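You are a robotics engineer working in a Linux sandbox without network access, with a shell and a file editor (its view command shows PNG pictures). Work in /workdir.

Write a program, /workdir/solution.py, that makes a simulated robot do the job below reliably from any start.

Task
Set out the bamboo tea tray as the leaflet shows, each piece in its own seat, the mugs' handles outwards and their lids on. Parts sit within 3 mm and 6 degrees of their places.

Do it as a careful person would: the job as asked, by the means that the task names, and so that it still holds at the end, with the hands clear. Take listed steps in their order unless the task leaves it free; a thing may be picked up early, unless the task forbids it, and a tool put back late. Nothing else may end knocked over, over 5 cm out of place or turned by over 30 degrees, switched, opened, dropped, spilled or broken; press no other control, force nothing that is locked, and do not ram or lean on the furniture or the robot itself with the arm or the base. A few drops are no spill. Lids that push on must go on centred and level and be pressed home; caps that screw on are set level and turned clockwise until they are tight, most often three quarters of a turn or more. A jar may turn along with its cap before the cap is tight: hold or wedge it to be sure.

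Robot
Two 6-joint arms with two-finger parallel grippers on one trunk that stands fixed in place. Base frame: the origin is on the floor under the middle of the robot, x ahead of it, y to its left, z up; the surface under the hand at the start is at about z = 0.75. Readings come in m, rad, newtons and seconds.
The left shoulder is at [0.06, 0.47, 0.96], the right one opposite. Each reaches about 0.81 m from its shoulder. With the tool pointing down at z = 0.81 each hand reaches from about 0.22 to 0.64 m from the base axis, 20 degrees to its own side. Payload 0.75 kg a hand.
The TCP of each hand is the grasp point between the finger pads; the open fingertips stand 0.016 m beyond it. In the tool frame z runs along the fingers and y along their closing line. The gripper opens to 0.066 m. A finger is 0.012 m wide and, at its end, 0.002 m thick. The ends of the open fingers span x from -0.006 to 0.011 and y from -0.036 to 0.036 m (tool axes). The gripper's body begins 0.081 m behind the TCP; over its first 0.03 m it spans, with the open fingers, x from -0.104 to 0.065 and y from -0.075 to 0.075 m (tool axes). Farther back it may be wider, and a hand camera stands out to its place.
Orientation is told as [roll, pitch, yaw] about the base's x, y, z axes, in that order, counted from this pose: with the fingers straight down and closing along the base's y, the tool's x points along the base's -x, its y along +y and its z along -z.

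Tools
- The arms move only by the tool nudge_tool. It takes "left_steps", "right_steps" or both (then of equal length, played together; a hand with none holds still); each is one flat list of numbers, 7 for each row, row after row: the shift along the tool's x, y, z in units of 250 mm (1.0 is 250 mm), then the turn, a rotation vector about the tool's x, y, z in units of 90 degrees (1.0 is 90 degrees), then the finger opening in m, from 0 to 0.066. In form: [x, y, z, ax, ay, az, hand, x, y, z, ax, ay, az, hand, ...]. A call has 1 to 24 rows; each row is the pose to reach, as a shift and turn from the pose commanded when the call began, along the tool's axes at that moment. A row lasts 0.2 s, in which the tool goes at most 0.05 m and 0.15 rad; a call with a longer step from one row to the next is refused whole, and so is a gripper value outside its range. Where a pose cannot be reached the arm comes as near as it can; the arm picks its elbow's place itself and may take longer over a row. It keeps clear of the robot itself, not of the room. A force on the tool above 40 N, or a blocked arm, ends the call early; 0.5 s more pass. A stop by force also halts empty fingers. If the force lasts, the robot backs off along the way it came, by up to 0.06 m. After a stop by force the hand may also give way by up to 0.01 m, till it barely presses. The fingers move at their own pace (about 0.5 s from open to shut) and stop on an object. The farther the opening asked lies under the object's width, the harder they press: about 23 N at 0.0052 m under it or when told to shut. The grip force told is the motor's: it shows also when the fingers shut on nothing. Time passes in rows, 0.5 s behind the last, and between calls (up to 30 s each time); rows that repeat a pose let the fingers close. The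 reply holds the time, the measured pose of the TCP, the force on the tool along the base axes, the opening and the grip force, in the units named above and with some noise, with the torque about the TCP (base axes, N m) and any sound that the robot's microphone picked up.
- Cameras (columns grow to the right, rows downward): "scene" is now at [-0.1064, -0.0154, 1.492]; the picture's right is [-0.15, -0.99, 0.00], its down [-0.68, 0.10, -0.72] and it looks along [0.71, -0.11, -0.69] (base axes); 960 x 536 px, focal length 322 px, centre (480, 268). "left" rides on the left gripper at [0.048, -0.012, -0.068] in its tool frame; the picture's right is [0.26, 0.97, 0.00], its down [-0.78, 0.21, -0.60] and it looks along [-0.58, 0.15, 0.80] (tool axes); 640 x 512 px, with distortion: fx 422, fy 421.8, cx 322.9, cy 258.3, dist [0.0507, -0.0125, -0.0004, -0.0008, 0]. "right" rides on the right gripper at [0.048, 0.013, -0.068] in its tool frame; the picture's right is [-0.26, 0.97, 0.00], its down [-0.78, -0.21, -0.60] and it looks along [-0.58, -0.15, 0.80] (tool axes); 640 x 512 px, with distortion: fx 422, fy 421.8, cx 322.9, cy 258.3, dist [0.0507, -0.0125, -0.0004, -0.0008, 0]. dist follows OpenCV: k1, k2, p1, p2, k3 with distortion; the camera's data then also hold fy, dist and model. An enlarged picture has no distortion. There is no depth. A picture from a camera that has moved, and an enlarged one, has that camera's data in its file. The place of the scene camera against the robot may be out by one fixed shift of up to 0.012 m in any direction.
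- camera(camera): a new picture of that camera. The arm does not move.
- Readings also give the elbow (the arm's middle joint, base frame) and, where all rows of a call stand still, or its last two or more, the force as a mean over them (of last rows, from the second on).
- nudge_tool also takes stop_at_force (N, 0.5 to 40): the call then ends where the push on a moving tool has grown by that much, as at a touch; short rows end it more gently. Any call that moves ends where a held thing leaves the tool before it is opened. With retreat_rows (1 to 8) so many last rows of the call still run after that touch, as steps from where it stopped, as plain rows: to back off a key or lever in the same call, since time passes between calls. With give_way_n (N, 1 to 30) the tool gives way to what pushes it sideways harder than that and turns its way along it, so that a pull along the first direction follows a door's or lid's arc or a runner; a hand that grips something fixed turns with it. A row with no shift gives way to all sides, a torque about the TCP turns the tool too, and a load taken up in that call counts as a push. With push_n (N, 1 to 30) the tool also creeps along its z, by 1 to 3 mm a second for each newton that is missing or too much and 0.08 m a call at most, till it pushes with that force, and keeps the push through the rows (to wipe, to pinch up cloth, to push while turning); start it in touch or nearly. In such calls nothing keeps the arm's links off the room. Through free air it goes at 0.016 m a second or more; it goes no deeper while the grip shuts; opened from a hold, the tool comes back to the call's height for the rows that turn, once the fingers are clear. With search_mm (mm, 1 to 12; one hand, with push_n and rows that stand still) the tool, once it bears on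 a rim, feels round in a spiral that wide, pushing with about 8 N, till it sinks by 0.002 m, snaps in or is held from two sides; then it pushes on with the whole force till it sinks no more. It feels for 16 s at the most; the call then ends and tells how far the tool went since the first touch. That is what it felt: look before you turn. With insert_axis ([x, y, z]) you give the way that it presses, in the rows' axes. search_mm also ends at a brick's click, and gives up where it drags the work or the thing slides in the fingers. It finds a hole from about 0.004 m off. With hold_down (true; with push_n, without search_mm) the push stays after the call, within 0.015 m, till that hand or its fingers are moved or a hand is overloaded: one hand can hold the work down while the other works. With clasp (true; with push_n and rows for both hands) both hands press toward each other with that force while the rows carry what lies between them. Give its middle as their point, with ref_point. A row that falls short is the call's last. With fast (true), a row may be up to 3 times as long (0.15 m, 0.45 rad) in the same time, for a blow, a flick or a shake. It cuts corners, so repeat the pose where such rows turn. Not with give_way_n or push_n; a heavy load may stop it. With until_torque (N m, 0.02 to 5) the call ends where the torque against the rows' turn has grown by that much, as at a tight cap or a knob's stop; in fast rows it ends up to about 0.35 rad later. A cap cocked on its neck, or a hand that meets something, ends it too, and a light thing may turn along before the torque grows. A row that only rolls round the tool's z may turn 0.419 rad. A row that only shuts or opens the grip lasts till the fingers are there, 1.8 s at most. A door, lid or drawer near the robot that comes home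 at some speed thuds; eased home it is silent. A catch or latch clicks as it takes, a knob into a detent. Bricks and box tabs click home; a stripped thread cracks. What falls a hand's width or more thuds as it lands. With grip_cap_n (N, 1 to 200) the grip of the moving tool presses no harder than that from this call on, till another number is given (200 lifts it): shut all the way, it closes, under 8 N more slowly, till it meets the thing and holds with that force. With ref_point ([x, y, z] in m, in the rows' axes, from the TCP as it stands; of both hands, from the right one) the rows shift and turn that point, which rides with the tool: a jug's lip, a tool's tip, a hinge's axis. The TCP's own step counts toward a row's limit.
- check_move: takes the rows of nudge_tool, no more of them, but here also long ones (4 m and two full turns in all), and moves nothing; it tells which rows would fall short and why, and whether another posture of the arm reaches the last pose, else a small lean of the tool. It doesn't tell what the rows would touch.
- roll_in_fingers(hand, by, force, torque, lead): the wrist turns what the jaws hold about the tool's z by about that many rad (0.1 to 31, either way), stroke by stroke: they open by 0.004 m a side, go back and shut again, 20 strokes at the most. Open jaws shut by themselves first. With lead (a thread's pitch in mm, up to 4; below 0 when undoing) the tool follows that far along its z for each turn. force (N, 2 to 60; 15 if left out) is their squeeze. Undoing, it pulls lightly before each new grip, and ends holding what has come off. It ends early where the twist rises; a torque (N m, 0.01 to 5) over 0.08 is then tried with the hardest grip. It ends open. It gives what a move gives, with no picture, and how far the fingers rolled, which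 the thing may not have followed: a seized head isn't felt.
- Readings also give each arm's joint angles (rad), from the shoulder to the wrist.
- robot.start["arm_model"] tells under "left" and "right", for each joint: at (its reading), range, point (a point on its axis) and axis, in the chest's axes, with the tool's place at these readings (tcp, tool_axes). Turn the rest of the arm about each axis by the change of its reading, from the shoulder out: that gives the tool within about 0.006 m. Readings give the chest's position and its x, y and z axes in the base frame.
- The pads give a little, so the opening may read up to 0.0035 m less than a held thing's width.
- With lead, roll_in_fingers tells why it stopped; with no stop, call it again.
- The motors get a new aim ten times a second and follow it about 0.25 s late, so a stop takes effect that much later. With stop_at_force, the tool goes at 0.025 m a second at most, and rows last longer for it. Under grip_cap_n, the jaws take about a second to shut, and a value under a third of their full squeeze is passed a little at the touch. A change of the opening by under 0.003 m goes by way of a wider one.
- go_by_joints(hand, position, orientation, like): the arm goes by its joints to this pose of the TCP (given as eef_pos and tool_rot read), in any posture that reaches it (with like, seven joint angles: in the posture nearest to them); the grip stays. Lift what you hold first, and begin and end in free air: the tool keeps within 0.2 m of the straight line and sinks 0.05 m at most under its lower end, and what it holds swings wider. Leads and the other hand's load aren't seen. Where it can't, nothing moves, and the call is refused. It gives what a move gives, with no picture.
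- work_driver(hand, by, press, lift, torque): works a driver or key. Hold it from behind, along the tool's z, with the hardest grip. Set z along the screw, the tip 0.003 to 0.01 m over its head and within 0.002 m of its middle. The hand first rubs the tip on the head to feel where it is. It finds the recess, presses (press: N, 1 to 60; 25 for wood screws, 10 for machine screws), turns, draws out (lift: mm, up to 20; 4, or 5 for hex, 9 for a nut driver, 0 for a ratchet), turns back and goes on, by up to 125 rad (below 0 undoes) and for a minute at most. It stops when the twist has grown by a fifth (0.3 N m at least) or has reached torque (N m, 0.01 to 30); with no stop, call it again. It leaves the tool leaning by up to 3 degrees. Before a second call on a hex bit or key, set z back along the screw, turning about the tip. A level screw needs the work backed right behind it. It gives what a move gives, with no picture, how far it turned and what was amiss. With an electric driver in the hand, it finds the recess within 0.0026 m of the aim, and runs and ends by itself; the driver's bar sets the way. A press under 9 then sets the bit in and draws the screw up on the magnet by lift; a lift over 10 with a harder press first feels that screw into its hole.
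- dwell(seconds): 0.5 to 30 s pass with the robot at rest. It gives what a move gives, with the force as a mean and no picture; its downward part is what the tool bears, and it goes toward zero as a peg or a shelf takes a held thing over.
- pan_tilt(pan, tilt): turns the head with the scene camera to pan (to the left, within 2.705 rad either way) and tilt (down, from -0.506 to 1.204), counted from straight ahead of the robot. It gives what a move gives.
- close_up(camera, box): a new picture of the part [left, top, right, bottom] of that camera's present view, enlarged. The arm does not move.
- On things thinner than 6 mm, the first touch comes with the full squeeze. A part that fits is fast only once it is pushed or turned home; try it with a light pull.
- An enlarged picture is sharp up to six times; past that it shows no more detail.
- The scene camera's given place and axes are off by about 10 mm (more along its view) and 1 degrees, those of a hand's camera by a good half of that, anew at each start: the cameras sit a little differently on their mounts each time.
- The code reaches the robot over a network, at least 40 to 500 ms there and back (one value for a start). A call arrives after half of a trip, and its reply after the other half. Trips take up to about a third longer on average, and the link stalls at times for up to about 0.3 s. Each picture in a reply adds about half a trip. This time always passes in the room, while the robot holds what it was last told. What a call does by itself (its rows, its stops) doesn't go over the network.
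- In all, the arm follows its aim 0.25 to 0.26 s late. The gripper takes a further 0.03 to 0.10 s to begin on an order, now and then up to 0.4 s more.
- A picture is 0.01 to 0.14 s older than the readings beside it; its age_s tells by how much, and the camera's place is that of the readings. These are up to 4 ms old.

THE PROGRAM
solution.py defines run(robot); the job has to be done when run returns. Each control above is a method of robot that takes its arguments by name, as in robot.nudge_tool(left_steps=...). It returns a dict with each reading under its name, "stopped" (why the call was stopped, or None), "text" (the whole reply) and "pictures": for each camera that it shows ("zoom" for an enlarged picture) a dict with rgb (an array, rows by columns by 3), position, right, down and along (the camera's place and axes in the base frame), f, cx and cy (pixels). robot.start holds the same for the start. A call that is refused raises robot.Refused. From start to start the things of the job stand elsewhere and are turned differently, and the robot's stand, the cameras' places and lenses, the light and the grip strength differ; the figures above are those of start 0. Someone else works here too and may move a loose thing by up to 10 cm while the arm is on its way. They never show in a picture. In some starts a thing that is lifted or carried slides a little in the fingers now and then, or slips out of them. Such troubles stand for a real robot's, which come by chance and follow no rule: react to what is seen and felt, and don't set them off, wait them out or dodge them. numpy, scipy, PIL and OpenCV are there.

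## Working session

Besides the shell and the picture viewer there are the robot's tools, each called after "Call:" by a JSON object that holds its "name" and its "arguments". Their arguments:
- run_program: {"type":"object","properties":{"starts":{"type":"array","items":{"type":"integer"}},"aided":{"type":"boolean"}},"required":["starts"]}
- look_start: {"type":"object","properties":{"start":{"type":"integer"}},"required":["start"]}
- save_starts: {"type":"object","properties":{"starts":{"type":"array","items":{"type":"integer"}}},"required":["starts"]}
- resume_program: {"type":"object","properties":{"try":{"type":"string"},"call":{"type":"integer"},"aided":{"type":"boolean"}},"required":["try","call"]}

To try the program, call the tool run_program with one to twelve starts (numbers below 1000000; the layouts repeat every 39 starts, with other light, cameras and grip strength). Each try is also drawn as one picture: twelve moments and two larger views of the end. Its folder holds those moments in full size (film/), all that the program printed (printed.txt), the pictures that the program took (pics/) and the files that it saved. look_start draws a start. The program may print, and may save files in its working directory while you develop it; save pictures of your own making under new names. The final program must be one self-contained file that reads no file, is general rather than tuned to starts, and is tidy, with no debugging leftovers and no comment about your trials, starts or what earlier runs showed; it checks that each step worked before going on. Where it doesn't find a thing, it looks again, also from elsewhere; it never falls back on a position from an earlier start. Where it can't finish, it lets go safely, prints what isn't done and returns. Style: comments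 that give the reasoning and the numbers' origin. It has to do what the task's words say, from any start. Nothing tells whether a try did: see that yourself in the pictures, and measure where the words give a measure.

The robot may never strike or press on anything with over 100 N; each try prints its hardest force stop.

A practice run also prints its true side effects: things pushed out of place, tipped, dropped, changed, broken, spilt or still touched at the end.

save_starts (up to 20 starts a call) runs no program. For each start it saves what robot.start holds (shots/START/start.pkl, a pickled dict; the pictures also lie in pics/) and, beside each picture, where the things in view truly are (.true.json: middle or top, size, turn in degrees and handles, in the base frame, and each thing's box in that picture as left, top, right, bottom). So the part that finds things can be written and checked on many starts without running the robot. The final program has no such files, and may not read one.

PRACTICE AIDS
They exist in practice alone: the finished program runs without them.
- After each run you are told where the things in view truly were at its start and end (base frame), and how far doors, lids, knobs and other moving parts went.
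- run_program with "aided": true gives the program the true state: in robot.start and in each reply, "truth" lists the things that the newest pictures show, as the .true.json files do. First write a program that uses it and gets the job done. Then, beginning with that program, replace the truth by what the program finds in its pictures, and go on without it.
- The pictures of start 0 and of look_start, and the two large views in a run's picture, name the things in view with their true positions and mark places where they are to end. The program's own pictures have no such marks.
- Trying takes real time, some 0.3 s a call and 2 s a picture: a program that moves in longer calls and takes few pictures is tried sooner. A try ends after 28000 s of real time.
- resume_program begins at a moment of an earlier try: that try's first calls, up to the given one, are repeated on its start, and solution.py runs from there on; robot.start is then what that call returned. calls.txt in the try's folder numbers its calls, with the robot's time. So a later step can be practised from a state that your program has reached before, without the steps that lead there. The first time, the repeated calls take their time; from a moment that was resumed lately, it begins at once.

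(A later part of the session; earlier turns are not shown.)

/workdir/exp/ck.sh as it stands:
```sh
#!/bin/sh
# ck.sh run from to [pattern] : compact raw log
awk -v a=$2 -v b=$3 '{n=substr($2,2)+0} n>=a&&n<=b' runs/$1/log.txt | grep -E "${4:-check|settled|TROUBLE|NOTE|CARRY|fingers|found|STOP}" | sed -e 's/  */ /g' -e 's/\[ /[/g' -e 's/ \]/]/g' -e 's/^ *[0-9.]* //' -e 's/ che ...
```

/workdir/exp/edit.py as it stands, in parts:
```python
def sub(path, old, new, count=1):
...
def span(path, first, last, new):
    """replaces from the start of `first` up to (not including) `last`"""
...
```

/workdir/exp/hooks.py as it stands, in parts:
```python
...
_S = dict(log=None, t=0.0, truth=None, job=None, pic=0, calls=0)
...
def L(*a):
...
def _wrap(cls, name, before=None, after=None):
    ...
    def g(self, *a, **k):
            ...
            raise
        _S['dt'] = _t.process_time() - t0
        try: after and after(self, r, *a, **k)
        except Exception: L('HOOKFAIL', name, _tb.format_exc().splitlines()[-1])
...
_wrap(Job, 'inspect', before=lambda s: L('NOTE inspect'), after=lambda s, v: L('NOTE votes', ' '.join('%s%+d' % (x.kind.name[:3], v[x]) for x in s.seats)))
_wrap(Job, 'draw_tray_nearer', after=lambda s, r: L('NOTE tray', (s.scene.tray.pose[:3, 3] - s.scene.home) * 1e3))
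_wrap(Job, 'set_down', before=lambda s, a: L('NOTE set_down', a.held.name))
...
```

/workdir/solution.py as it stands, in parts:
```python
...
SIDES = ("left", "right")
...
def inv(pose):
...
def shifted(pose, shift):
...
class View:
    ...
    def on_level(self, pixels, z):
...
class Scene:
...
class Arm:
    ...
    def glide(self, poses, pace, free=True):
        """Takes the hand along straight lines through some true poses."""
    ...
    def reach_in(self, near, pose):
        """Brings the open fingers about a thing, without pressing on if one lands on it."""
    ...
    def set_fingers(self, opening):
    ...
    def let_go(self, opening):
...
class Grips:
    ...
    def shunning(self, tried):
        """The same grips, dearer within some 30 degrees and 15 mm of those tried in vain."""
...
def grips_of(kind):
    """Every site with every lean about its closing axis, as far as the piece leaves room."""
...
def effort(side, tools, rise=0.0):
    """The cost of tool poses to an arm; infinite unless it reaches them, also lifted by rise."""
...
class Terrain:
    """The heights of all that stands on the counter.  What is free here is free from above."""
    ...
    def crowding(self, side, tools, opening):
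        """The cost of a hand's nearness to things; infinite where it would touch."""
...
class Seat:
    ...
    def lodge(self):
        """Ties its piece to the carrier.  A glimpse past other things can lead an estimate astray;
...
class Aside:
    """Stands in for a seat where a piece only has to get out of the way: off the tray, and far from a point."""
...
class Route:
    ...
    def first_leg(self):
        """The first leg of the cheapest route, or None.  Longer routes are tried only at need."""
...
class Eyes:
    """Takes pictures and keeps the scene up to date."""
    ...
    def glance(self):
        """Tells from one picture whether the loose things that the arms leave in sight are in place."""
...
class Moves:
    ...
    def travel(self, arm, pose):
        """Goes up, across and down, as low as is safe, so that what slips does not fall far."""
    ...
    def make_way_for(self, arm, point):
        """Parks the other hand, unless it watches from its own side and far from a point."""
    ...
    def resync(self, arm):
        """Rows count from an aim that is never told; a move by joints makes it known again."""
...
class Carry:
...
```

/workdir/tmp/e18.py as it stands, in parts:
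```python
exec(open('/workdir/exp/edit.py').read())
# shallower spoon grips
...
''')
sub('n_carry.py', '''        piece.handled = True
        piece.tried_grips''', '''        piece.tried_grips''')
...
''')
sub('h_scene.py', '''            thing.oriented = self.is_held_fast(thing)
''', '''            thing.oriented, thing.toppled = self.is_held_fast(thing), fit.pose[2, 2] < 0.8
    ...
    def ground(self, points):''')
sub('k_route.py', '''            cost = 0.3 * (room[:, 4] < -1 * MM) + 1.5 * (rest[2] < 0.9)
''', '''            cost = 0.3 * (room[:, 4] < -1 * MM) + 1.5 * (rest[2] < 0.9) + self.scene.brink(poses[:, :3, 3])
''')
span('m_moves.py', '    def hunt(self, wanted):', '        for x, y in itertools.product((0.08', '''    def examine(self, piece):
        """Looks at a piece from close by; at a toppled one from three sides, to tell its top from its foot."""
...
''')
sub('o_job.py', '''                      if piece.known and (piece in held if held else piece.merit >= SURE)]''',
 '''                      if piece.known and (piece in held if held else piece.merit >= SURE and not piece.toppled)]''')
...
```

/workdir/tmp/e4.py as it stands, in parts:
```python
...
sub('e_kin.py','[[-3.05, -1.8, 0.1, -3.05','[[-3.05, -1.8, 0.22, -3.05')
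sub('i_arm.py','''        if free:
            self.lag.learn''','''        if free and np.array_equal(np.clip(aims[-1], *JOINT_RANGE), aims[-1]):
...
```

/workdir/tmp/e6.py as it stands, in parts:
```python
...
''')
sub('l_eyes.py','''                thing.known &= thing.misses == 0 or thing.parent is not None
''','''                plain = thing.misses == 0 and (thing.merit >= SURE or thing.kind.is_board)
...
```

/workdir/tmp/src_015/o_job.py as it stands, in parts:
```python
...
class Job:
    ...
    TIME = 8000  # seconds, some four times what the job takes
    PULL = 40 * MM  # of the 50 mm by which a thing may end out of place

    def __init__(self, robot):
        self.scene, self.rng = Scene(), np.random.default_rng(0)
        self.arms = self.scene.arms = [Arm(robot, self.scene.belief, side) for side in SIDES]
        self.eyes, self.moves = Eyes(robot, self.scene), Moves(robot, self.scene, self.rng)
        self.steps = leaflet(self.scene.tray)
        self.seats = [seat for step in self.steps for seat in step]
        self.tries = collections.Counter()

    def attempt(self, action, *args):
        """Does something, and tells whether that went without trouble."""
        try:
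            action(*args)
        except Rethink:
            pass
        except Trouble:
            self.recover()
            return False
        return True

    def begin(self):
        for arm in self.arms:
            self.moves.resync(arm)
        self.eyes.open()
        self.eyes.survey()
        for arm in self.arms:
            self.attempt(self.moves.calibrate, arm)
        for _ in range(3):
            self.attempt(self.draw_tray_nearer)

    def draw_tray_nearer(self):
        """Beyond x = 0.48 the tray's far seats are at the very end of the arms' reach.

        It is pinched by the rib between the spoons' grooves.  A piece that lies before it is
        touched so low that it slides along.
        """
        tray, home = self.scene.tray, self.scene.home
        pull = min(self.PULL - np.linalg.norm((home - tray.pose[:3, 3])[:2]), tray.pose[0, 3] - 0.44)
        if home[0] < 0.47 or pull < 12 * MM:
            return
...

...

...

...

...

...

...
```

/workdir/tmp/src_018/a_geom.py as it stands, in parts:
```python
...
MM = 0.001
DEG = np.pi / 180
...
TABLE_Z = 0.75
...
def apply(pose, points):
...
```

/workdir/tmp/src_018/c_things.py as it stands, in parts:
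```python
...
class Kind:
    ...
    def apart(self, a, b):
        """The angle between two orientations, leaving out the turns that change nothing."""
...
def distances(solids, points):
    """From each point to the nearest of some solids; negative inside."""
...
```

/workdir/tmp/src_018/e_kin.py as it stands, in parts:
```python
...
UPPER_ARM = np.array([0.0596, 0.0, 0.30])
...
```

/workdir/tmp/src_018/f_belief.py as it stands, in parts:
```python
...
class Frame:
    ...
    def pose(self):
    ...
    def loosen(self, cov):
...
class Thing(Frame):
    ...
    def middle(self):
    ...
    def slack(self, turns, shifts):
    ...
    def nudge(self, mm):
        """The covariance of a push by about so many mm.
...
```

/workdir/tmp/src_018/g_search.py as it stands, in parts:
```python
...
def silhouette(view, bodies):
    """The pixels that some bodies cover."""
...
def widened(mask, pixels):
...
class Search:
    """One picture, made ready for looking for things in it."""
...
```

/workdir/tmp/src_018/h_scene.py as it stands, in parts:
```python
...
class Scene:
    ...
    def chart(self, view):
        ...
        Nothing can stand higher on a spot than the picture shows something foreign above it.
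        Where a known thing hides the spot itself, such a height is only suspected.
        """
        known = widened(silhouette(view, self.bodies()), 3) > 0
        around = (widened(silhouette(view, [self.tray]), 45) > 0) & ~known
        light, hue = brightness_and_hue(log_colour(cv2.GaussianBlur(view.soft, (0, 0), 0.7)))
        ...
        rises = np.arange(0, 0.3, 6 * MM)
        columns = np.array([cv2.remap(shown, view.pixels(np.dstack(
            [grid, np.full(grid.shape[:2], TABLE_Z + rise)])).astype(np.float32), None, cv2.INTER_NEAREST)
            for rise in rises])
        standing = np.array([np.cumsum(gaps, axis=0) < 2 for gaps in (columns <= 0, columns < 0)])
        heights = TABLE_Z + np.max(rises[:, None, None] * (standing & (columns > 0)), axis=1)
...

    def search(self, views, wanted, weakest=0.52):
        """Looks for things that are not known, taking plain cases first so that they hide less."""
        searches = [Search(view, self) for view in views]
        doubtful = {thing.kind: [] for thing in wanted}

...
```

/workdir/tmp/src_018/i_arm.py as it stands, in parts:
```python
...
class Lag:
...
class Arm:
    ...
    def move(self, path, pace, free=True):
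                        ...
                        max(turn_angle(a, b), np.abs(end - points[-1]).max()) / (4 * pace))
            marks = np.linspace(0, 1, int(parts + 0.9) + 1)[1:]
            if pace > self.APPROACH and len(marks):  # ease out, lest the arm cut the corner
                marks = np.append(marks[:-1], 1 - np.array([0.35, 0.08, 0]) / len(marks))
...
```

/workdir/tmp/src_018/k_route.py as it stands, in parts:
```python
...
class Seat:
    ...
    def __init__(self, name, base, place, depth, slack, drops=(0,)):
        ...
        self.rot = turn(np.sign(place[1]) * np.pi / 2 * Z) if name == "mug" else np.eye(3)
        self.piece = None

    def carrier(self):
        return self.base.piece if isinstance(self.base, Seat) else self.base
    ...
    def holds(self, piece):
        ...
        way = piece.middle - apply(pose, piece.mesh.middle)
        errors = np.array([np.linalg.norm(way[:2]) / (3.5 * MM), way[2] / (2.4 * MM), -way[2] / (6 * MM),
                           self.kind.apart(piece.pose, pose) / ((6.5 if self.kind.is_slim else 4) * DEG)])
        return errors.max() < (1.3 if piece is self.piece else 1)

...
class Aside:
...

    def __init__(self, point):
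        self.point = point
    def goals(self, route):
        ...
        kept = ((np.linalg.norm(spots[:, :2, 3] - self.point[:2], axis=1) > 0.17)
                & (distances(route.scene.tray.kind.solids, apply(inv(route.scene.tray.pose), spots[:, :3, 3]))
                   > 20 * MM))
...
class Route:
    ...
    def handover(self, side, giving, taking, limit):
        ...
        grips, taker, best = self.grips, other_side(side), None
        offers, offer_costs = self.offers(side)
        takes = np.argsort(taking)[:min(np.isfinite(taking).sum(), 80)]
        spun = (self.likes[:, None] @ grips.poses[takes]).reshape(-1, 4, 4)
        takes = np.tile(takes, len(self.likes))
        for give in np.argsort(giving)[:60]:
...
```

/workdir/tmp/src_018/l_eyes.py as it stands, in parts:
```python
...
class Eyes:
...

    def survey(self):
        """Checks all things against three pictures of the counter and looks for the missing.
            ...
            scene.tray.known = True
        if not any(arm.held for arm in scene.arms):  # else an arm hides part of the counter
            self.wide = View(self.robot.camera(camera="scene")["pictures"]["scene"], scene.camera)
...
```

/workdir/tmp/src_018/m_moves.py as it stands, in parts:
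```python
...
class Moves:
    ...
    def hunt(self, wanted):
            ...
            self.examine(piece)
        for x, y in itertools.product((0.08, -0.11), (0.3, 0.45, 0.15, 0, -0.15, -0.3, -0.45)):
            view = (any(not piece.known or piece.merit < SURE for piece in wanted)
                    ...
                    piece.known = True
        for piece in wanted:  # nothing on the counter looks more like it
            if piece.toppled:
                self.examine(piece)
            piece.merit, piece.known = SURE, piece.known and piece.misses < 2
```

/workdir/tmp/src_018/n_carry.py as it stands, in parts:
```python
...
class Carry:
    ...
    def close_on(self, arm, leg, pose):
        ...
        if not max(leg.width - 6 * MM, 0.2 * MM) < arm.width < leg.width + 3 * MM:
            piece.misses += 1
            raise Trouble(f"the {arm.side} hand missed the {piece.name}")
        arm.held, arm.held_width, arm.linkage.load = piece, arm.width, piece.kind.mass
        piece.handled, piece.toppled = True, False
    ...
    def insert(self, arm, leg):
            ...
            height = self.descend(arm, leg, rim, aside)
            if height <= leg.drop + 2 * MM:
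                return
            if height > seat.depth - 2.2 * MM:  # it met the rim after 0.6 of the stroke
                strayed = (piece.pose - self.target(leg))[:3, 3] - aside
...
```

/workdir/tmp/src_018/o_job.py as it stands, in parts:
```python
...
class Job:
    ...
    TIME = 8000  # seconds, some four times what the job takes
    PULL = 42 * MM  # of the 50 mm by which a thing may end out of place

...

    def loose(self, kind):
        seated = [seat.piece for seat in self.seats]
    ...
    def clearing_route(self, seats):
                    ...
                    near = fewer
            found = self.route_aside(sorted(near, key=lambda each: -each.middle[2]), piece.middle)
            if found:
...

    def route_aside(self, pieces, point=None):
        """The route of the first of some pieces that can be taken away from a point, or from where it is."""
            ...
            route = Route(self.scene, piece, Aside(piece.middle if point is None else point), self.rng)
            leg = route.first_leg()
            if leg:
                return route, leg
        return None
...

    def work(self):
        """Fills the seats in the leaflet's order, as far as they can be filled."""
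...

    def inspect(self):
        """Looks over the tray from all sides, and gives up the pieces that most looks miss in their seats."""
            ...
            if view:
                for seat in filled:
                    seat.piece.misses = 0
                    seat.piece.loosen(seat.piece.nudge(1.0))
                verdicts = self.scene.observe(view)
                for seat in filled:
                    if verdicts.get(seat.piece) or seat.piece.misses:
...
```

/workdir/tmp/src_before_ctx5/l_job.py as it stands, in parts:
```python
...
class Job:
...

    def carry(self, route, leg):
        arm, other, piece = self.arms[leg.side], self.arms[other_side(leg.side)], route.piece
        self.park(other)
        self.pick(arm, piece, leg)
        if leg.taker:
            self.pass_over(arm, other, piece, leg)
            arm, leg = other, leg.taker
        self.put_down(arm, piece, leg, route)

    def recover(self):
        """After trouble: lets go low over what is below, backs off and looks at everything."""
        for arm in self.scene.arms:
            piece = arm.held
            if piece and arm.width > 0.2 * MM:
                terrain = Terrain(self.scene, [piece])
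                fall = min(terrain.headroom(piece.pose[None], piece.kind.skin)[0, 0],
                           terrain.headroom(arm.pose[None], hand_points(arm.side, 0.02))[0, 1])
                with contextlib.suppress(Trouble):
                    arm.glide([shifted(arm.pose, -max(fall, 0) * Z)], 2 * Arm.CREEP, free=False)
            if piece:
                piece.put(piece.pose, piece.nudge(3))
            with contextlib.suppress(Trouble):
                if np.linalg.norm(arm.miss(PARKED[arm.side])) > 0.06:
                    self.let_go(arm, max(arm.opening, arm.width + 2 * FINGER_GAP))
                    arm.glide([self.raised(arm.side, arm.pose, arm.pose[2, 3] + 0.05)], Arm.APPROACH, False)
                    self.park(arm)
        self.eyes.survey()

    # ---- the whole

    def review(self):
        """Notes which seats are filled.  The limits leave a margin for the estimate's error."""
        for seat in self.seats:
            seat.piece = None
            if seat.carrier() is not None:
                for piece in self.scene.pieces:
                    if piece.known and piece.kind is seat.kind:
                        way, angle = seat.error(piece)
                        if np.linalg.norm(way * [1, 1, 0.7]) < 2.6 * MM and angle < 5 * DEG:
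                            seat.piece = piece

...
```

View /workdir/runs/019_start63/film.png

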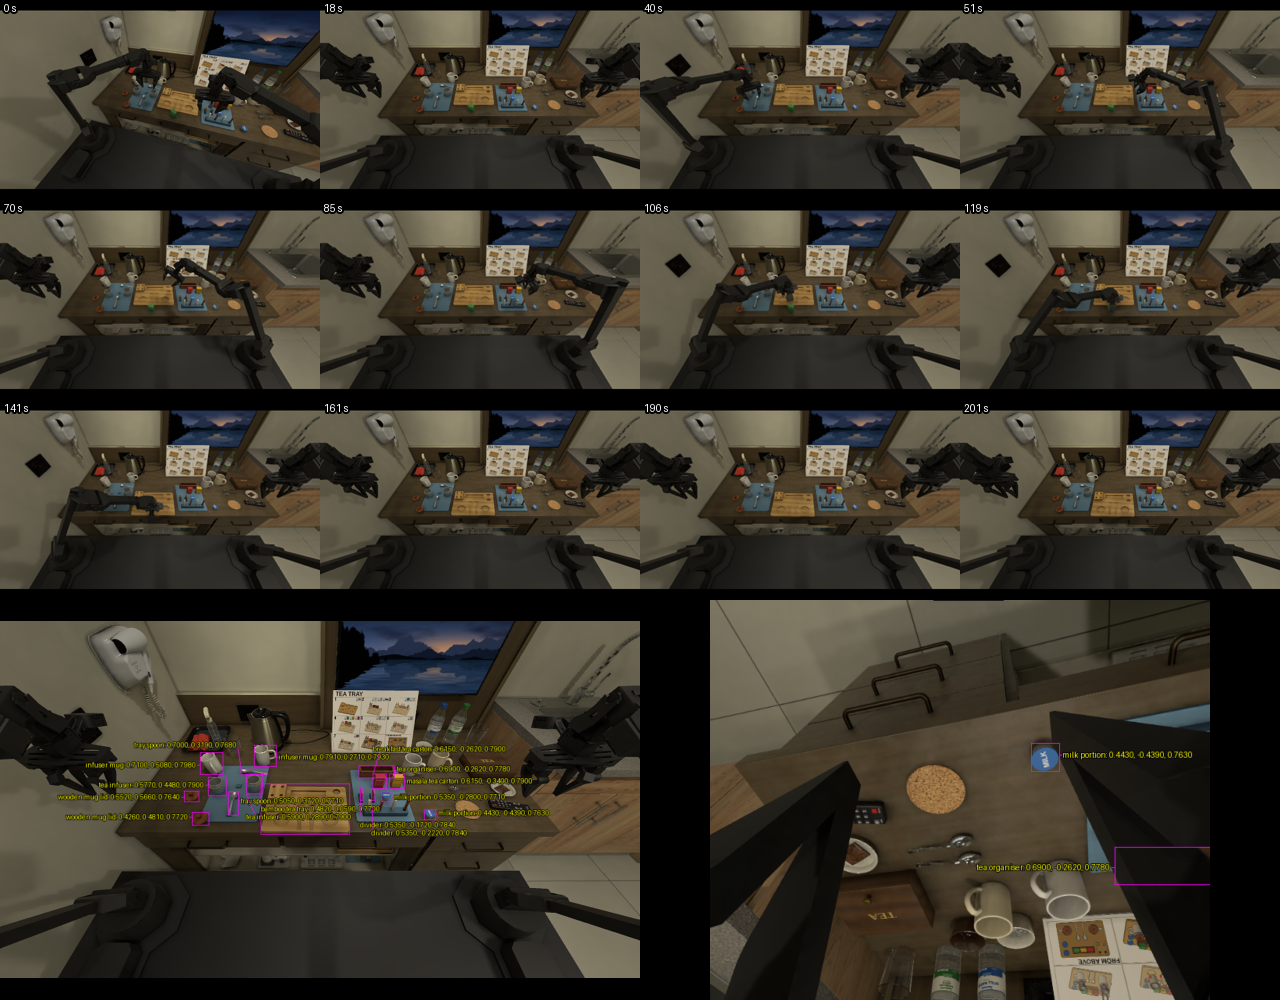

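```bash
cd /workdir && grep -n -B4 -A3 "STOPPED" runs/018_start24/log.txt | cut -c1-200 | head -50; echo; sh exp/ck.sh 018_start30 40 86 "check|TROUBLE|NOTE|fingers|found tray|glance|move" | head -50
```

```text
1336-2429.1 c1033    move l pace 10.0 miss [-0.2  0.6 -0.6] dq [ 1.5  0.3 -0.3 -8.3  2.7 11.1] F [-7.7  0.5 -0.3] w 15.0
1337-2430.6 c1034    fingers l asked 0.0 read 6.9
1338-2433.2 c1035    move l pace 5.0 miss [-0.4  0.6  0.9] dq [ -0.1  -6.2  10.7   7.3  -6.6 -12.6] F [ 0.2  0.7 -2.3] w 6.4
1339-2433.2 c1035  put_down
1340:2435.8 c1036 STOPPED stopped in row 4 (left hand): the force on the tool passed its limit at 40 N (the readings are from after the stop); the commanded pose is now the measured one
1341-2435.8 c1036 TEXT stops so far: 1, the hardest at 40 N | stopped in row 4 (left hand): the force on the tool passed its limit at 40 N (the readings are from after the stop); the commanded pose is
1342-2435.8 c1036 TROUBLE in move stopped in row 4 (left hand): the force on the tool passed its limit at 40 N (the readings are from after the stop); the commanded pose is now the measured one
1343-2435.8 c1036 RECOVER
--
1361-2448.6 c1047 SURVEY missing [] cpu 6
1362-2448.6 c1047 plan cpu 0.4 
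1363-2448.6 c1047 CARRY mug [785.3 267.8 878.3] tilt 3 seat [-62.  96.   8.] left cost 4.1 w7 pad[-25.9  18.6  78.2] lean 55>54 relay [484.7 314.  758.4] cpu 491
1364-2448.6 c1047  put_down
1365:2460.9 c1048 STOPPED stopped in row 4 (left hand): the force on the tool passed its limit at 40 N (the readings are from after the stop); the commanded pose is now the measured one
1366-2460.9 c1048 TEXT stops so far: 2, the hardest at 40 N | stopped in row 4 (left hand): the force on the tool passed its limit at 40 N (the readings are from after the stop); the commanded pose is
1367-2460.9 c1048 TROUBLE in move stopped in row 4 (left hand): the force on the tool passed its limit at 40 N (the readings are from after the stop); the commanded pose is now the measured one
1368-2460.9 c1048 RECOVER

c40 move l pace 30.0 miss [-0.9 0.2 -2.1] dq [-1.2 2.6 2.6 0.7 -2.5 -2.3] F [-5.9 5.6 -0.9] w 41.1
c41 glance True [] cpu 0.5
c43 T 0.96 
c44 move l pace 10.0 miss [-0.2 1.2 -0.1] dq [1.3 -1.4 3.1 0.4 0.5 -2.6] F [0.7 0. -1.2] w 41.1
c46 T 0.97 
c47 move l pace 10.0 miss [0.4 -0.7 0.6] dq [-0.6 0.7 -3.6 0.4 1.7 1.7] F [-4.9 5.7 -1.3] w 41.1
c48 move l pace 3.8 miss [0.2 -0.7 -0.9] dq [-0.8 1.6 0.3 0.3 -4.9 1.8] F [-5.2 3.9 -0.5] w 41.1
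c49 fingers l asked 0.0 read 31.7
c50 move l pace 2.5 miss [-2.6 0.2 -0.8] dq [-3.1 0.3 2.8 -1.6 3.5 -2.7] F [4.6 -3.9 0.3] w 31.7
c51 move l pace 2.5 miss [-1.7 0.2 -0.9] dq [-2. 0. 3.7 -0.9 -0.5 -3.6] F [4.9 -4.2 0.4] w 31.7
c52 fingers l asked 41.4 read 42.0
c53 move l pace 10.0 miss [-0.2 -0.1 0.9] dq [-0.8 -1.4 -1. 1. 3. -2.4] F [4. -3. -1.2] w 42.0
c55 F 0.24 
c56 move l pace 10.0 miss [-0.6 0.2 -0.1] dq [-1.1 1.7 -2.4 1. 5.6 -1.7] F [1.1 -0.3 -1.3] w 42.0
c57 move l pace 30.0 miss [0.6 -0.2 0.7] dq [0.1 0.8 -3. -1.2 -0.5 -2.2] F [-2.5 -1.4 -5.9] w 42.0
c61 found tray 0.97 [488.8 110.8 770.] tilt 0 
c62 NOTE tray [0.1 -0.3 -0.1]
c63 move l pace 30.0 miss [-1.4 0.7 0.3] dq [-0.8 -4.2 6.8 -0.3 -0.9 1.7] F [4.2 -5.2 -0.2] w 42.0
c64 glance True [] cpu 0.4
c66 F 0.07 
c67 move l pace 10.0 miss [0.2 -0.1 -1.9] dq [-0.8 4. -0.6 2.5 -3.4 -4.2] F [-6.6 5.2 -1.9] w 42.0
c69 F 0.05 
c70 move l pace 10.0 miss [-0.7 -0.2 -0.7] dq [-0.9 0.4 1.9 -0.7 -1.8 1.4] F [0.3 -0.8 0.5] w 42.0
c71 move l pace 3.8 miss [-1. 0.3 -3.1] dq [-0.8 6.1 -0.3 -0.5 -0.7 1.5] F [-2.4 2.6 0.9] w 41.7
c72 move l pace 10.0 miss [-1.2 0.4 -3.2] dq [-0.7 6.2 -0. -0.8 -0.4 1.6] F [-3. 2.3 -0.1] w 41.7
c73 move l pace 10.0 miss [-1.2 0.4 -3.2] dq [-0.8 6.2 0. -0.8 -0.3 1.6] F [-1.2 1.5 0.] w 41.9
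c74 fingers l asked 0.0 read 0.0
c75 fingers l asked 41.4 read 41.7
c76 move l pace 10.0 miss [-0.4 0.3 0.2] dq [-0.1 -0.4 0.1 0.2 2.5 -0.2] F [6.7 -6.3 -0.1] w 41.7
c78 F 0.09 
c79 move l pace 10.0 miss [0.3 -1.5 0.9] dq [-1. 3.7 -9.9 -1.9 6.3 -2.3] F [-0.9 1.1 -1.3] w 41.7
c80 move l pace 30.0 miss [-0.1 0.7 0.2] dq [-1.1 -1.4 0. 4.2 -1.1 -0.9] F [1.7 -0.9 1.9] w 41.7
c84 found tray 0.98 [552.2 107.2 770.] tilt 0 
c85 NOTE tray [63.5 -3.8 -0.1]
c85 NOTE tray [63.5 -3.8 -0.1]
```

```bash
cd /workdir && cat > tmp/e19.py <<'E'
exec(open('/workdir/exp/edit.py').read())
# 1 chart
sub('h_scene.py','''        Where a known thing hides the spot itself, such a height is only suspected.
        """
        known = widened(silhouette(view, self.bodies()), 3) > 0
''','''        Where a known thing hides the spot itself, such a height is only suspected.  It hides
        nothing that is higher than its own top, for that would be before it.
        """
        tops = np.max([np.float32(apply(body.pose, body.mesh.points)[:, 2].max())
                       * widened(silhouette(view, [body]), 3) for body in self.bodies()], axis=0)
        known = tops > 0
''')
span('h_scene.py','''        columns = np.array([cv2.remap(shown''','''        standing = ''','''        columns = []
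        for z in TABLE_Z + rises:
            pixels = view.pixels(np.dstack([grid, np.full(grid.shape[:2], z)])).astype(np.float32)
            columns.append(cv2.remap(np.where(known & (tops < z - 20 * MM), np.float32(-1), shown),
                                     pixels, None, cv2.INTER_NEAREST))
        columns = np.array(columns)
''')
sub('k_route.py','''        offers, offer_costs = self.offers(side)
''','''        offers, offer_costs = self.offers(side)
        if not len(offers):
            return None
''')
# 3 survey
span('l_eyes.py','''    def survey(self):''','''        if not any(arm.held''','''    def tiles(self, x):
        """Three pictures across the counter, so far beyond the tray's first place."""
        return [self.zoom(self.scene.home + [x, y, 0.03], TILE) for y in (0, 0.38, -0.38)]

    def survey(self):
        """Checks all things against pictures of the counter and looks for the missing.

        Seated pieces show too little from here to be given up; the hands look at those.
        A doubtful find is looked for anew, and kept as a lead if nothing better turns up.
        """
        scene, views, leads = self.scene, self.tiles(-0.02), []
        for things in (scene.boards, scene.pieces):
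            for view in views:
                scene.observe(view)
            for thing in things:
                if thing.known and thing.parent is None:
                    thing.known = thing.misses == 0 and (thing.merit >= SURE or thing.kind.is_board)
                    leads += [thing] * (thing.misses == 0)
            scene.search(views, things)
            scene.tray.known = True
        if not all(piece.known for piece in scene.pieces):  # those pictures cut off the counter's front edge
            views = self.tiles(-0.17)
            for view in views:
                scene.observe(view)
            scene.search(views, scene.pieces)
        for thing in leads:
            thing.known = thing.known or scene.has_room(thing.kind, thing.pose)
''')
sub('h_scene.py','''    def search(self, views, wanted, weakest=0.52):
        """Looks for things that are not known, taking plain cases first so that they hide less."""
        searches = [Search(view, self) for view in views]
''','''    def search(self, views, things, weakest=0.52):
        """Looks for those of some things that are not known; plain cases first, so that they hide less."""
        wanted = [thing for thing in things if not thing.known]
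        searches = [Search(view, self) for view in views if wanted]
''')
# 4 hunt
span('m_moves.py','''        for x, y in itertools.product((0.08, -0.11)''','''        for piece in wanted:  # nothing''','''        for spot in itertools.product((-0.04, 0.11, -0.18), (0.3, 0.45, 0.15, 0, -0.15, -0.3, -0.45)):
            unsure = [piece for piece in wanted if not piece.known or piece.merit < SURE]
            view = unsure and self.vantage(self.scene.home + [*self.rng.normal(spot, 0.02), 0], self.scene.arms)
            if view:
                self.scene.observe(view)
                leads = [piece for piece in unsure if piece.known]
                for piece in leads:
                    piece.known = False
                self.scene.search([view], unsure, max([0.6] + [piece.merit for piece in leads]))
                for piece in unsure:
                    if piece.known:  # at a picture's edge, a sliver of something else can pass for it
                        piece.merit = 0.0
                        self.examine(piece)
                    else:
                        piece.known = piece in leads
''')
sub('m_moves.py','''        for piece in wanted:  # nothing on the counter looks more like it
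            if piece.toppled:
                self.examine(piece)
''','''        for piece in wanted:  # nothing on the counter looks more like it
''')
# 6 slow
sub('i_arm.py','''            marks = np.linspace(0, 1, int(parts + 0.9) + 1)[1:]
''','''            if pace > self.APPROACH:  # with the elbow nearly straight, haste reads as a force of 40 N
                parts /= np.clip(min(end[2], points[-1][2]) - STRAIGHT_ELBOW, 0.58, 1) ** 2
            marks = np.linspace(0, 1, int(parts + 0.9) + 1)[1:]
''')
# 7 insert
sub('n_carry.py','''            if height <= leg.drop + 2 * MM:
                return
''','''            # Far out, the arm's sag eats up the last millimetres; well within the rim it may drop these.
            if height <= leg.drop + np.clip(seat.depth - 3.5 * MM, 2 * MM, min(2 + 0.4 * attempt, 4) * MM):
                return
''')
# 9 missed pick
sub('n_carry.py','''            piece.misses += 1
            raise Trouble(f"the {arm.side} hand missed''','''            piece.misses += 1
            piece.loosen(piece.slack(4 * DEG, 4 * MM))
            raise Trouble(f"the {arm.side} hand missed''')
# 8 mug
sub('k_route.py','''        self.piece = None

    def carrier''','''        self.piece, self.upper = None, []
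        if isinstance(base, Seat):
            base.upper.append(self)

    def is_open(self):
        """Whether its piece may still be turned to rights: that is a mug, till it carries something."""
        return self.kind.name == "mug" and not any(seat.piece for seat in self.upper)

    def carrier''')
sub('k_route.py','''        errors = np.array([np.linalg.norm(way[:2]) / (3.5 * MM), way[2] / (2.4 * MM), -way[2] / (6 * MM),
                           self.kind.apart(piece.pose, pose) / ((6.5 if self.kind.is_slim else 4) * DEG)])
''','''        angle = (6.5 if self.kind.is_slim else 3.2 if self.is_open() else 4) * DEG
        errors = np.array([np.linalg.norm(way[:2]) / (3.5 * MM), way[2] / (2.4 * MM), -way[2] / (6 * MM),
                           self.kind.apart(piece.pose, pose) / angle])
''')
span('k_route.py','''    def __init__(self, point):''','''                & (distances(route.scene.tray''','''    def __init__(self, point, distance=0.17):
        self.point, self.distance = point, distance

    def goals(self, route):
        spots, costs = route.free_spots(None, route.kind.rests[:1])
        kept = ((np.linalg.norm(spots[:, :2, 3] - self.point[:2], axis=1) > self.distance)
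''')
E
python3 tmp/e19.py; cat src/e_kin.py | sed -n 1,64p
```

```text
# --------------------------------------------------------------------------
# The arms' geometry, from robot.start["arm_model"]: waist, shoulder, elbow,
# forearm roll, wrist pitch and wrist roll.  Here both arms count their angles
# alike; the left arm's readings have the opposite sign at three joints.
# --------------------------------------------------------------------------

SHOULDER = {"left": np.array([0.06, 0.47, 0.96]), "right": np.array([0.06, -0.47, 0.96])}
READING_SIGN = {"left": np.array([-1, 1, 1, -1, 1, -1]), "right": np.ones(6)}
UPPER_ARM = np.array([0.0596, 0.0, 0.30])
FOREARM = 0.30
ARM_SPAN = np.linalg.norm(UPPER_ARM) + FOREARM
WRIST_TO_TCP = 0.1998
# The joints' ranges, a little narrowed: a row beyond them would change the aim in an untold way.
JOINT_RANGE = np.array([[-3.05, -1.8, 0.22, -3.05, -1.8, -3.05], [3.05, 1.21, 3.0, 3.05, 2.15, 3.05]])
FINGERS_DOWN = np.diag([-1.0, 1.0, -1.0])  # the tool's axes at roll, pitch and yaw zero


def about(axis, angles):
    """Rotation matrices about the y (1) or z (2) axis for an array of angles."""
    i, j = (axis + 1) % 3, (axis + 2) % 3
    out = np.zeros(np.shape(angles) + (3, 3))
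    out[..., axis, axis] = 1
    out[..., i, i] = out[..., j, j] = np.cos(angles)
    out[..., j, i] = np.sin(angles)
    out[..., i, j] = -out[..., j, i]
    return out


def chain(side, joints):
    """The tool's pose, and each joint's axis and a point on it."""
    rot, place = np.eye(3), SHOULDER[side]
    axes, places = [], []
    links = (0 * Z, UPPER_ARM, FOREARM * Z, 0 * Z, 0 * Z, WRIST_TO_TCP * Z)
    for angle, axis, link in zip(joints, (2, 1, 1, 2, 1, 2), links):
        axes.append(rot[:, axis])
        places.append(place)
        rot = rot @ about(axis, angle)
        place = place + rot @ link
    return pose_of(rot, place), np.array(axes), np.array(places)


def joint_twists(axes, places):
    """The tool's twist for a turn of each joint (6 x 6)."""
    return np.vstack([axes.T, np.cross(places, axes).T])


def joints_for(side, poses):
    """Joint angles (elbow up, wrist bent down) for tool poses, and the reach to spare."""
    wrist = poses[..., :3, 3] - WRIST_TO_TCP * poses[..., :3, 2] - SHOULDER[side]
    waist = np.arctan2(wrist[..., 1], wrist[..., 0])
    span = np.linalg.norm(wrist, axis=-1)
    upper, crank = np.linalg.norm(UPPER_ARM), np.arctan2(UPPER_ARM[0], UPPER_ARM[2])
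    bend = np.arccos(np.clip((span ** 2 - upper ** 2 - FOREARM ** 2) / (2 * upper * FOREARM), -1, 1))
    shoulder = (np.arccos(wrist[..., 2] / span) - crank
                - np.arctan2(FOREARM * np.sin(bend), upper + FOREARM * np.cos(bend)))
    elbow = bend + crank
    rest = np.swapaxes(about(2, waist) @ about(1, shoulder + elbow), -1, -2) @ poses[..., :3, :3]
    joints = np.stack([waist, shoulder, elbow, np.arctan2(rest[..., 1, 2], rest[..., 0, 2]),
                       np.arccos(np.clip(rest[..., 2, 2], -1, 1)),
                       np.arctan2(rest[..., 2, 1], -rest[..., 2, 0])], axis=-1)
    return joints, ARM_SPAN - span


def weight_torques(tool, axes, places, load=0.0):
```

```bash
cd /workdir && cat > tmp/e19b.py <<'E'
exec(open('/workdir/exp/edit.py').read())
sub('e_kin.py','''WRIST_TO_TCP = 0.1998
''','''STRAIGHT_ELBOW = np.arctan2(UPPER_ARM[0], UPPER_ARM[2])  # its angle at that span
WRIST_TO_TCP = 0.1998
''')
sub('e_kin.py','''    upper, crank = np.linalg.norm(UPPER_ARM), np.arctan2(UPPER_ARM[0], UPPER_ARM[2])
''','''    upper = np.linalg.norm(UPPER_ARM)
''')
sub('e_kin.py','span) - crank','span) - STRAIGHT_ELBOW')
sub('e_kin.py','bend + crank','bend + STRAIGHT_ELBOW')

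span('o_job.py','''    PULL = 42 * MM''','''    def loose(self, kind):''','''    PULL = 40 * MM  # of the 50 mm by which a thing may end out of place

    def __init__(self, robot):
        self.scene, self.rng = Scene(), np.random.default_rng(0)
        self.arms = self.scene.arms = [Arm(robot, self.scene.belief, side) for side in SIDES]
        self.eyes, self.moves = Eyes(robot, self.scene), Moves(robot, self.scene, self.rng)
        self.steps = leaflet(self.scene.tray)
        self.seats = [seat for step in self.steps for seat in step]
        self.tries = collections.Counter()
        self.slid = 0.0  # how far along x the hands have moved the tray

    def attempt(self, action, *args):
        """Does something, and tells whether that went without trouble."""
        try:
            action(*args)
        except Rethink:
            pass
        except (Trouble, ValueError):  # the latter where a picture or a plan leaves nothing to choose from
            self.recover()
            return False
        return True

    def begin(self):
        for arm in self.arms:
            self.moves.resync(arm)
        self.eyes.open()
        self.eyes.survey()
        pixel = self.eyes.wide.pixels(self.scene.home)
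        for arm in self.arms:
            self.attempt(self.moves.calibrate, arm)
        self.scene.home = self.eyes.wide.on_level(pixel, TABLE_Z)  # the hands have told where the camera is
        self.recover()

    def tray_shift(self, seats):
        """How far along x the tray has to go before some seats are filled.

        Beyond x = 0.47 its far row is near the end of the arms' reach, and beyond 0.52 out of it.
        So it is drawn nearer.  If that takes more than PULL, it goes back once that row is filled.
        """
        x = self.scene.tray.pose[0, 3]
        berth, far_row = x - self.slid, seats[0].kind.name not in ("spoon", "mug", "infuser", "lid")
        goal = min(max(berth - self.PULL, 0.44) if berth > 0.47 else berth, 0.5 if far_row else 0.58)
        needed = goal < x - 8 * MM or goal > x + 6 * MM and self.slid < -self.PULL and not far_row
        return goal - x if needed else 0.0

    def bring_tray(self, shift):
        """Slides the tray, or first carries off a piece that lies in its way.

        On a short pull such a piece is only touched so low that it slides along; a long one
        would push it off the counter.
        """
        tray = self.scene.tray
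        start, goal = tray.pose[0, 3], shifted(tray.pose, shift * X)
        spare = max(start - (self.scene.home[0] - 48 * MM), 0)
        barring = [piece for piece in self.scene.pieces if piece.known and piece.parent is None and distances(
            tray.kind.solids, apply(inv(goal) @ piece.pose, piece.kind.skin)).min() < 4 * MM]
        if barring and not -spare < shift < 0:
            strip = apply(tray.pose, np.sign(shift) * 0.17 * X)
            found = self.route_aside(barring, Aside(strip, 0.22))
            if found:
                self.carry(*found)
                return self.recover()
            shift = -spare * (shift < 0)
        if abs(shift) > 6 * MM:
            self.attempt(self.slide_tray, shift)
            self.slid += np.clip(tray.pose[0, 3] - start, *sorted((0, 1.2 * shift)))

    def slide_tray(self, shift):
        """Pinches the tray by the rib between the spoons' grooves, and moves it along x."""
        tray, terrain = self.scene.tray, Terrain(self.scene)
        grips = grips_of(tray.kind).shunning(tray.tried_grips)
        tools = tray.pose @ grips.poses
        costs = np.array([effort(side, tools, 40 * MM) + effort(side, shifted(tools, shift * X), 40 * MM)
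                          + terrain.crowding(side, tools, grips.openings[0]) + grips.costs for side in SIDES])
        if not np.isfinite(costs.min()):
            return
        side, index = np.unravel_index(np.argmin(costs), costs.shape)
        arm, grip = self.arms[side], grips.poses[index]

        def check(place):
            if self.eyes.check(arm, tray) is False or np.linalg.norm(tray.pose[:3, 3] - place) > 15 * MM:
                raise Trouble("the tray is not where it should be")

        place = tray.pose[:3, 3].copy()
        self.moves.make_way_for(arm, tray.middle)
        arm.opening = grips.openings[index]
        self.moves.travel(arm, shifted(tray.pose @ grip, 40 * MM * Z))
        if not self.eyes.glance():
            raise Trouble("something has been moved")
        check(place)
        arm.glide([shifted(tray.pose @ grip, 12 * MM * Z)], Arm.APPROACH)
        check(place)
        tray.tried_grips.append(grip)
        arm.reach_in(shifted(tray.pose @ grip, 10 * MM * Z), tray.pose @ grip)
        arm.set_fingers(0)
        if arm.width < grips.widths[index] - 6 * MM:
            raise Trouble(f"the {arm.side} hand missed the tray")
        start = arm.pose
        arm.glide([shifted(start, shift * X)], Arm.CREEP, free=False)
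        # The tray's friction holds the hand back by some millimetres; they are asked for once more.
        behind = np.clip(shift - (arm.pose - start)[0, 3], -8 * MM, 8 * MM)
        arm.glide([shifted(start, (shift + 0.7 * behind) * X)], Arm.CREEP, free=False)
        tray.local = shifted(tray.local, (arm.pose - start)[:3, 3] * [1, 1, 0])
        tray.loosen(tray.nudge(5.0))
        arm.let_go(grips.openings[index])
        arm.glide([shifted(arm.pose, 30 * MM * Z)], Arm.APPROACH)
        check(place + shift * X)
        tray.tried_grips.clear()
        self.recover()

    def review(self):
        """Notes which seats are filled."""
        for seat in self.seats:
            piece = seat.piece
            if not (piece and piece.lodged and seat.carrier() and not seat.is_open()):
                seat.piece = next(filter(seat.holds, self.scene.pieces), None)
                if piece:
                    piece.lodged = False
            if seat.piece:
                seat.lodge()

''')
sub('o_job.py','''key=lambda each: -each.middle[2]), piece.middle)''','''key=lambda each: -each.middle[2]), Aside(piece.middle))''')
span('o_job.py','''    def route_aside(self''','''            leg = route.first_leg()
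            if leg:
                return route, leg''','''    def route_aside(self, pieces, aside=None):
        """The route of the first of some pieces that can be taken aside; by default, from where it is."""
        for piece in pieces:
            route = Route(self.scene, piece, aside or Aside(piece.middle), self.rng)
''')
span('o_job.py','''    def work(self):''','''    def inspect(self):''','''    def carry(self, route, leg):
        for seat in self.seats:
            if seat.piece is route.piece:
                seat.piece = None
        if self.attempt(Carry(self.moves, self.eyes, route).run, leg):
            return True
        route.piece.tried_grips.append(leg.grip)
        if route.holder:  # twice in trouble with the same hold
            self.empty_hands()
        return False

    def advance(self, seats):
        """Takes one step toward filling one of some seats."""
        empty = not any(arm.held for arm in self.arms)
        shift, slide = self.tray_shift(seats), (self.scene.tray, seats[0].kind)
        if empty and shift and self.tries[slide] < 6:
            self.tries[slide] += 1
            return self.bring_tray(shift)
        if empty and any(seat.carrier().misses > 1 for seat in seats):
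            self.tries.update(seats)
            if self.attempt(self.inspect) and not all(seat.carrier() for seat in seats):
                return
        found = self.next_route(seats)
        if not found and empty and self.tries[seats[0]] >= 3:  # not before a look from close by
            found = self.clearing_route(seats) or self.uncovering_route(seats)
        if not found:
            self.tries.update(3 * seats)
            self.empty_hands()
            self.attempt(self.moves.hunt, [piece for seat in seats for piece in self.loose(seat.kind)])
            return
        route, leg = found
        self.tries[route.seat if route.seat in seats else seats[0]] += 1
        # What a piece hid may show now; a mug's handle shows best with the arms out of the way.
        if self.carry(route, leg) and (route.seat not in seats or route.seat.is_open()):
            self.recover()

    def work(self):
        """Fills the seats in the leaflet's order, as far as they can be filled."""
        while max(arm.time for arm in self.arms) < self.TIME:
            self.review()
            wanted = [[seat for seat in step
                       if not seat.piece and seat.carrier() and self.tries[seat] < self.TRIES]
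                      for step in self.steps]
            seats = next(filter(None, wanted), None)
            if not seats:
                return
            if not self.attempt(self.advance, seats):
                self.tries.update(3 * seats)

''')
sub('o_job.py','''        for seat in filled:
            if votes[seat] < -1:
''','''        for seat in filled:
            if seat.kind.name == "infuser":  # little of it shows, but its lid sits right only if it does
                votes[seat] += max(votes[seat.upper[0]], 0)
            if votes[seat] < -1:
''')
sub('/workdir/exp/hooks.py','''_wrap(Job, 'draw_tray_nearer', after=lambda s, r: L('NOTE tray', (s.scene.tray.pose[:3, 3] - s.scene.home) * 1e3))''',
'''_wrap(Job, 'bring_tray', after=lambda s, r, sh: L('NOTE tray asked %.0f slid %.0f' % (sh * 1e3, s.slid * 1e3), (s.scene.tray.pose[:3, 3] - s.scene.home) * 1e3))
_wrap(Job, 'slide_tray'); _wrap(Job, 'advance')''')
sub('/workdir/exp/hooks.py','''            raise
        _S['dt']''','''            raise
        except ValueError as e:
            if not getattr(e, 'seen', 0): L('TROUBLE ValueError', _tb.format_exc()); e.seen = 1
            raise
        _S['dt']''')
E
python3 tmp/e19b.py && ./build.sh dev && python3 -c "import ast;ast.parse(open('solution.py').read())" && sed -n 1,60p src/f_belief.py
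```

```text
3567 solution.py


# --------------------------------------------------------------------------
# The estimate.  The hands lie degrees and millimetres from where they are read
# and the seats leave less than a millimetre, so one Kalman filter holds all
# that is uncertain: the arms' errors, the cameras' mounts and every pose.
# Each picture measures the things in it relative to its camera.
# --------------------------------------------------------------------------

def spreads(turns, shifts, about=np.zeros(3)):
    """The covariance of a pose that may turn about a point and shift by so much."""
    carry = np.eye(6)
    carry[3:, :3] = skew(about)
    sizes = np.concatenate([np.broadcast_to(turns, 3), np.broadcast_to(shifts, 3)])
    return carry * sizes ** 2 @ carry.T


class Belief:
    SIZE = 210  # 2 arms of 24 numbers; 3 cameras, 3 boards and 20 pieces of 6

    def __init__(self):
        self.cov = np.zeros((self.SIZE, self.SIZE))
        self.nodes, self.used = [], 0

    def claim(self, node, count):
        self.nodes.append(node)
        self.used += count
        return slice(self.used - count, self.used)

    def reset(self, columns, cov):
        self.cov[columns] = self.cov[:, columns] = 0
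        self.cov[columns, columns] = cov

    @staticmethod
    def link(camera, frame):
        """How a frame moves against a camera, along its own axes, as the estimate changes."""
        return np.linalg.solve(twist_map(frame.pose), frame.sway() - camera.sway())

    def doubt(self, camera, frame):
        link = self.link(camera, frame)
        return link @ self.cov @ link.T

    def absorb(self, camera, frame, fit, floor):
        """Takes in a fit; floor is the error that no number of edge points averages out."""
        seen = inv(camera.pose) @ fit.pose
        temper = np.linalg.inv(np.eye(6) + fit.info @ floor)
        info, pull = temper @ fit.info, temper @ fit.pull
        total = np.zeros(self.SIZE)
        for attempt in range(4):
            link = self.link(camera, frame)
            miss = six_of(inv(frame.pose) @ camera.pose @ seen) + link @ total
            carried = self.cov @ link.T
            gain = carried @ np.linalg.inv(np.eye(6) + info @ link @ carried)
            step = gain @ (info @ miss + pull) - total
            total += step
            settled = attempt == 3 or np.abs(step).max() < 0.002
            if settled:
                self.cov -= gain @ info @ carried.T
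                self.cov = (self.cov + self.cov.T) / 2
            for node in self.nodes:
```

```bash
cd /workdir && cat > tmp/e19c.py <<'E'
exec(open('/workdir/exp/edit.py').read())
sub('o_job.py','''        needed = goal < x - 8 * MM or goal > x + 6 * MM and self.slid < -self.PULL and not far_row
        return goal - x if needed else 0.0
''','''        back = not far_row and self.slid < -self.PULL - 7 * MM
        return goal - x if goal < x - 8 * MM or back and goal > x + 7 * MM else 0.0
''')
span('o_job.py','''        spare = max(start''','''        if abs(shift) > 6''','''        short = max(start - self.scene.home[0] + self.PULL + 8 * MM, 0)
        barring = [piece for piece in self.scene.pieces
                   if piece.known and piece.parent is None and not piece.kind.is_slim
                   and distances(tray.kind.solids, apply(inv(goal) @ piece.pose, piece.kind.skin)).min() < 4 * MM]
        if barring and not -short < shift < 0:
            found = self.route_aside(barring, Aside(apply(tray.pose, np.sign(shift) * 0.17 * X), 0.22))
            if found:
                return self.carry(*found) and self.recover()
            shift = -short if shift < 0 else 0.0
''')
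E
python3 tmp/e19c.py; sed -n 11,68p src/d_view.py; cat exp/dev.py | head -60
```

```text
class View:
    """An undistorted picture, and the camera whose estimated pose goes with it."""

    def __init__(self, picture, camera):
        self.camera = camera
        self.focal = float(picture["f"])
        self.centre = np.array([picture["cx"], picture["cy"]], float)
        rgb = np.ascontiguousarray(picture["rgb"])
        self.size = np.array(rgb.shape[1::-1])
        if picture.get("dist") is not None:
            lens = np.array([[self.focal, 0, self.centre[0]],
                             [0, picture.get("fy", self.focal), self.centre[1]], [0, 0, 1]])
            ideal = lens.copy()
            ideal[1, 1] = self.focal
            maps = cv2.initUndistortRectifyMap(lens, np.array(picture["dist"], float), None, ideal,
                                               rgb.shape[1::-1], cv2.CV_32FC2)
            rgb = cv2.remap(rgb, *maps, cv2.INTER_LINEAR, borderMode=cv2.BORDER_REPLICATE)
        else:
            self.centre -= 0.5  # told from the picture's corner; used from the first pixel's middle
        self.rgb = rgb
        self.soft = cv2.GaussianBlur(rgb.astype(np.float32), (0, 0), 0.7)

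    @property
    def pose(self):
        return self.camera.pose

    def local(self, points):
        pose = self.pose
        return (points - pose[:3, 3]) @ pose[:3, :3]

    def pixels(self, points):
        local = self.local(points)
        return self.centre + self.focal * local[..., :2] / np.maximum(local[..., 2:], 1e-4)

    def rays(self, pixels):
        """The directions through pixels in the camera's axes, of depth one."""
        flat = (pixels - self.centre) / self.focal
        return np.concatenate([flat, np.ones(flat.shape[:-1] + (1,))], axis=-1)

    def on_level(self, pixels, z):
        rays = self.rays(np.asarray(pixels, float)) @ self.pose[:3, :3].T
        return self.pose[:3, 3] + rays * (z - self.pose[2, 3]) / rays[..., 2:]

    def inside(self, pixels, border=0.0):
        return np.all((pixels >= border) & (pixels <= self.size - 1 - border), axis=-1)

    def box_about(self, point, focal):
        """The part of the picture about a point that, enlarged, has that focal length."""
        half = self.size / 2 * self.focal / focal
        middle = np.clip(self.pixels(point) + 0.5, half, self.size - half)
        return [round(float(edge)) for edge in (*middle - half, *middle + half)]

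    def sample(self, pixels, image=None):
        """Colours at an (n, m, 2) array of places."""
        return cv2.remap(self.soft if image is None else image, pixels.astype(np.float32), None,
                         cv2.INTER_LINEAR, borderMode=cv2.BORDER_REPLICATE)


import json,pickle,glob,os,sys,time
def src(*names):
    for n in names: exec(compile(open('/workdir/src/'+n+'.py').read(),n,'exec'),globals())
def load(f):
    import cv2,numpy as np
    f=f[:-4] if f.endswith('.png') else f
    d=json.load(open(f+'.json')); d={k:np.array(v) if isinstance(v,list) else v for k,v in d.items()}; d['rgb']=cv2.imread(f+'.png')[...,::-1].copy(); return d
def draw(view,targets,bodies,k=1,gain=1.6,crop=None,spacing=3):
    im=(255*np.clip(view.rgb/255*gain,0,1)**0.8).astype(np.uint8)[...,::-1].copy()
    im=cv2.resize(im,None,fx=k,fy=k,interpolation=cv2.INTER_CUBIC if k>1 else cv2.INTER_AREA); P=[]
    for t in targets:
        e=Edges(view,t,[b for b in bodies if b is not t],spacing,1500)
        if len(e):
            e.search(np.zeros((len(e),2)),3); off,w=e.matches(np.zeros(len(e)),1.0); P.append(e.pixels)
            for p,ww in zip((e.pixels+0.5)*k-0.5,w): cv2.circle(im,(int(round(p[0])),int(round(p[1]))),0 if k<2 else 1,(0,255,0) if ww>0.35 else (255,0,255),-1)
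    if crop and P:
        P=np.vstack(P); a=np.maximum((P.min(0)-crop)*k,0).astype(int); b=((P.max(0)+crop)*k).astype(int); im=im[a[1]:b[1],a[0]:b[0]]
    return im
TRUE_NAME={'bamboo':'tray','infuser mug':'mug','tea infuser':'infuser','lid':'lid','spoon':'spoon','organiser':'organiser','divider':'divider','milk':'milk','breakfast':'red carton','masala':'yellow carton','mint':'green carton','sugar':'sugar stick','coffee':'coffee stick'}
def true_name(n):
    for k,v in TRUE_NAME.items():
        if k in n: return v
def compare(thing,truth):
    c=[t for t in truth if true_name(t['name'])==thing.name]
    if not c: return None
    t=min(c,key=lambda t:np.linalg.norm(np.array(t['centre'])-thing.middle)); return (thing.middle-t['centre'])*1e3,t
def sheet(out,ims,W=1700):
    rows=[[]]
    for i in ims:
        if sum(j.shape[1] for j in rows[-1])+i.shape[1]>W and rows[-1]: rows.append([])
        rows[-1].append(i)
    R=[]
    for r in rows:
        h=max(i.shape[0] for i in r); R.append(np.hstack([np.pad(i,((0,h-i.shape[0]),(0,2),(0,0))) for i in r]))
    w=max(r.shape[1] for r in R)
    cv2.imwrite(out,np.vstack([np.pad(r,((0,2),(0,w-r.shape[1]),(0,0))) for r in R]))
```

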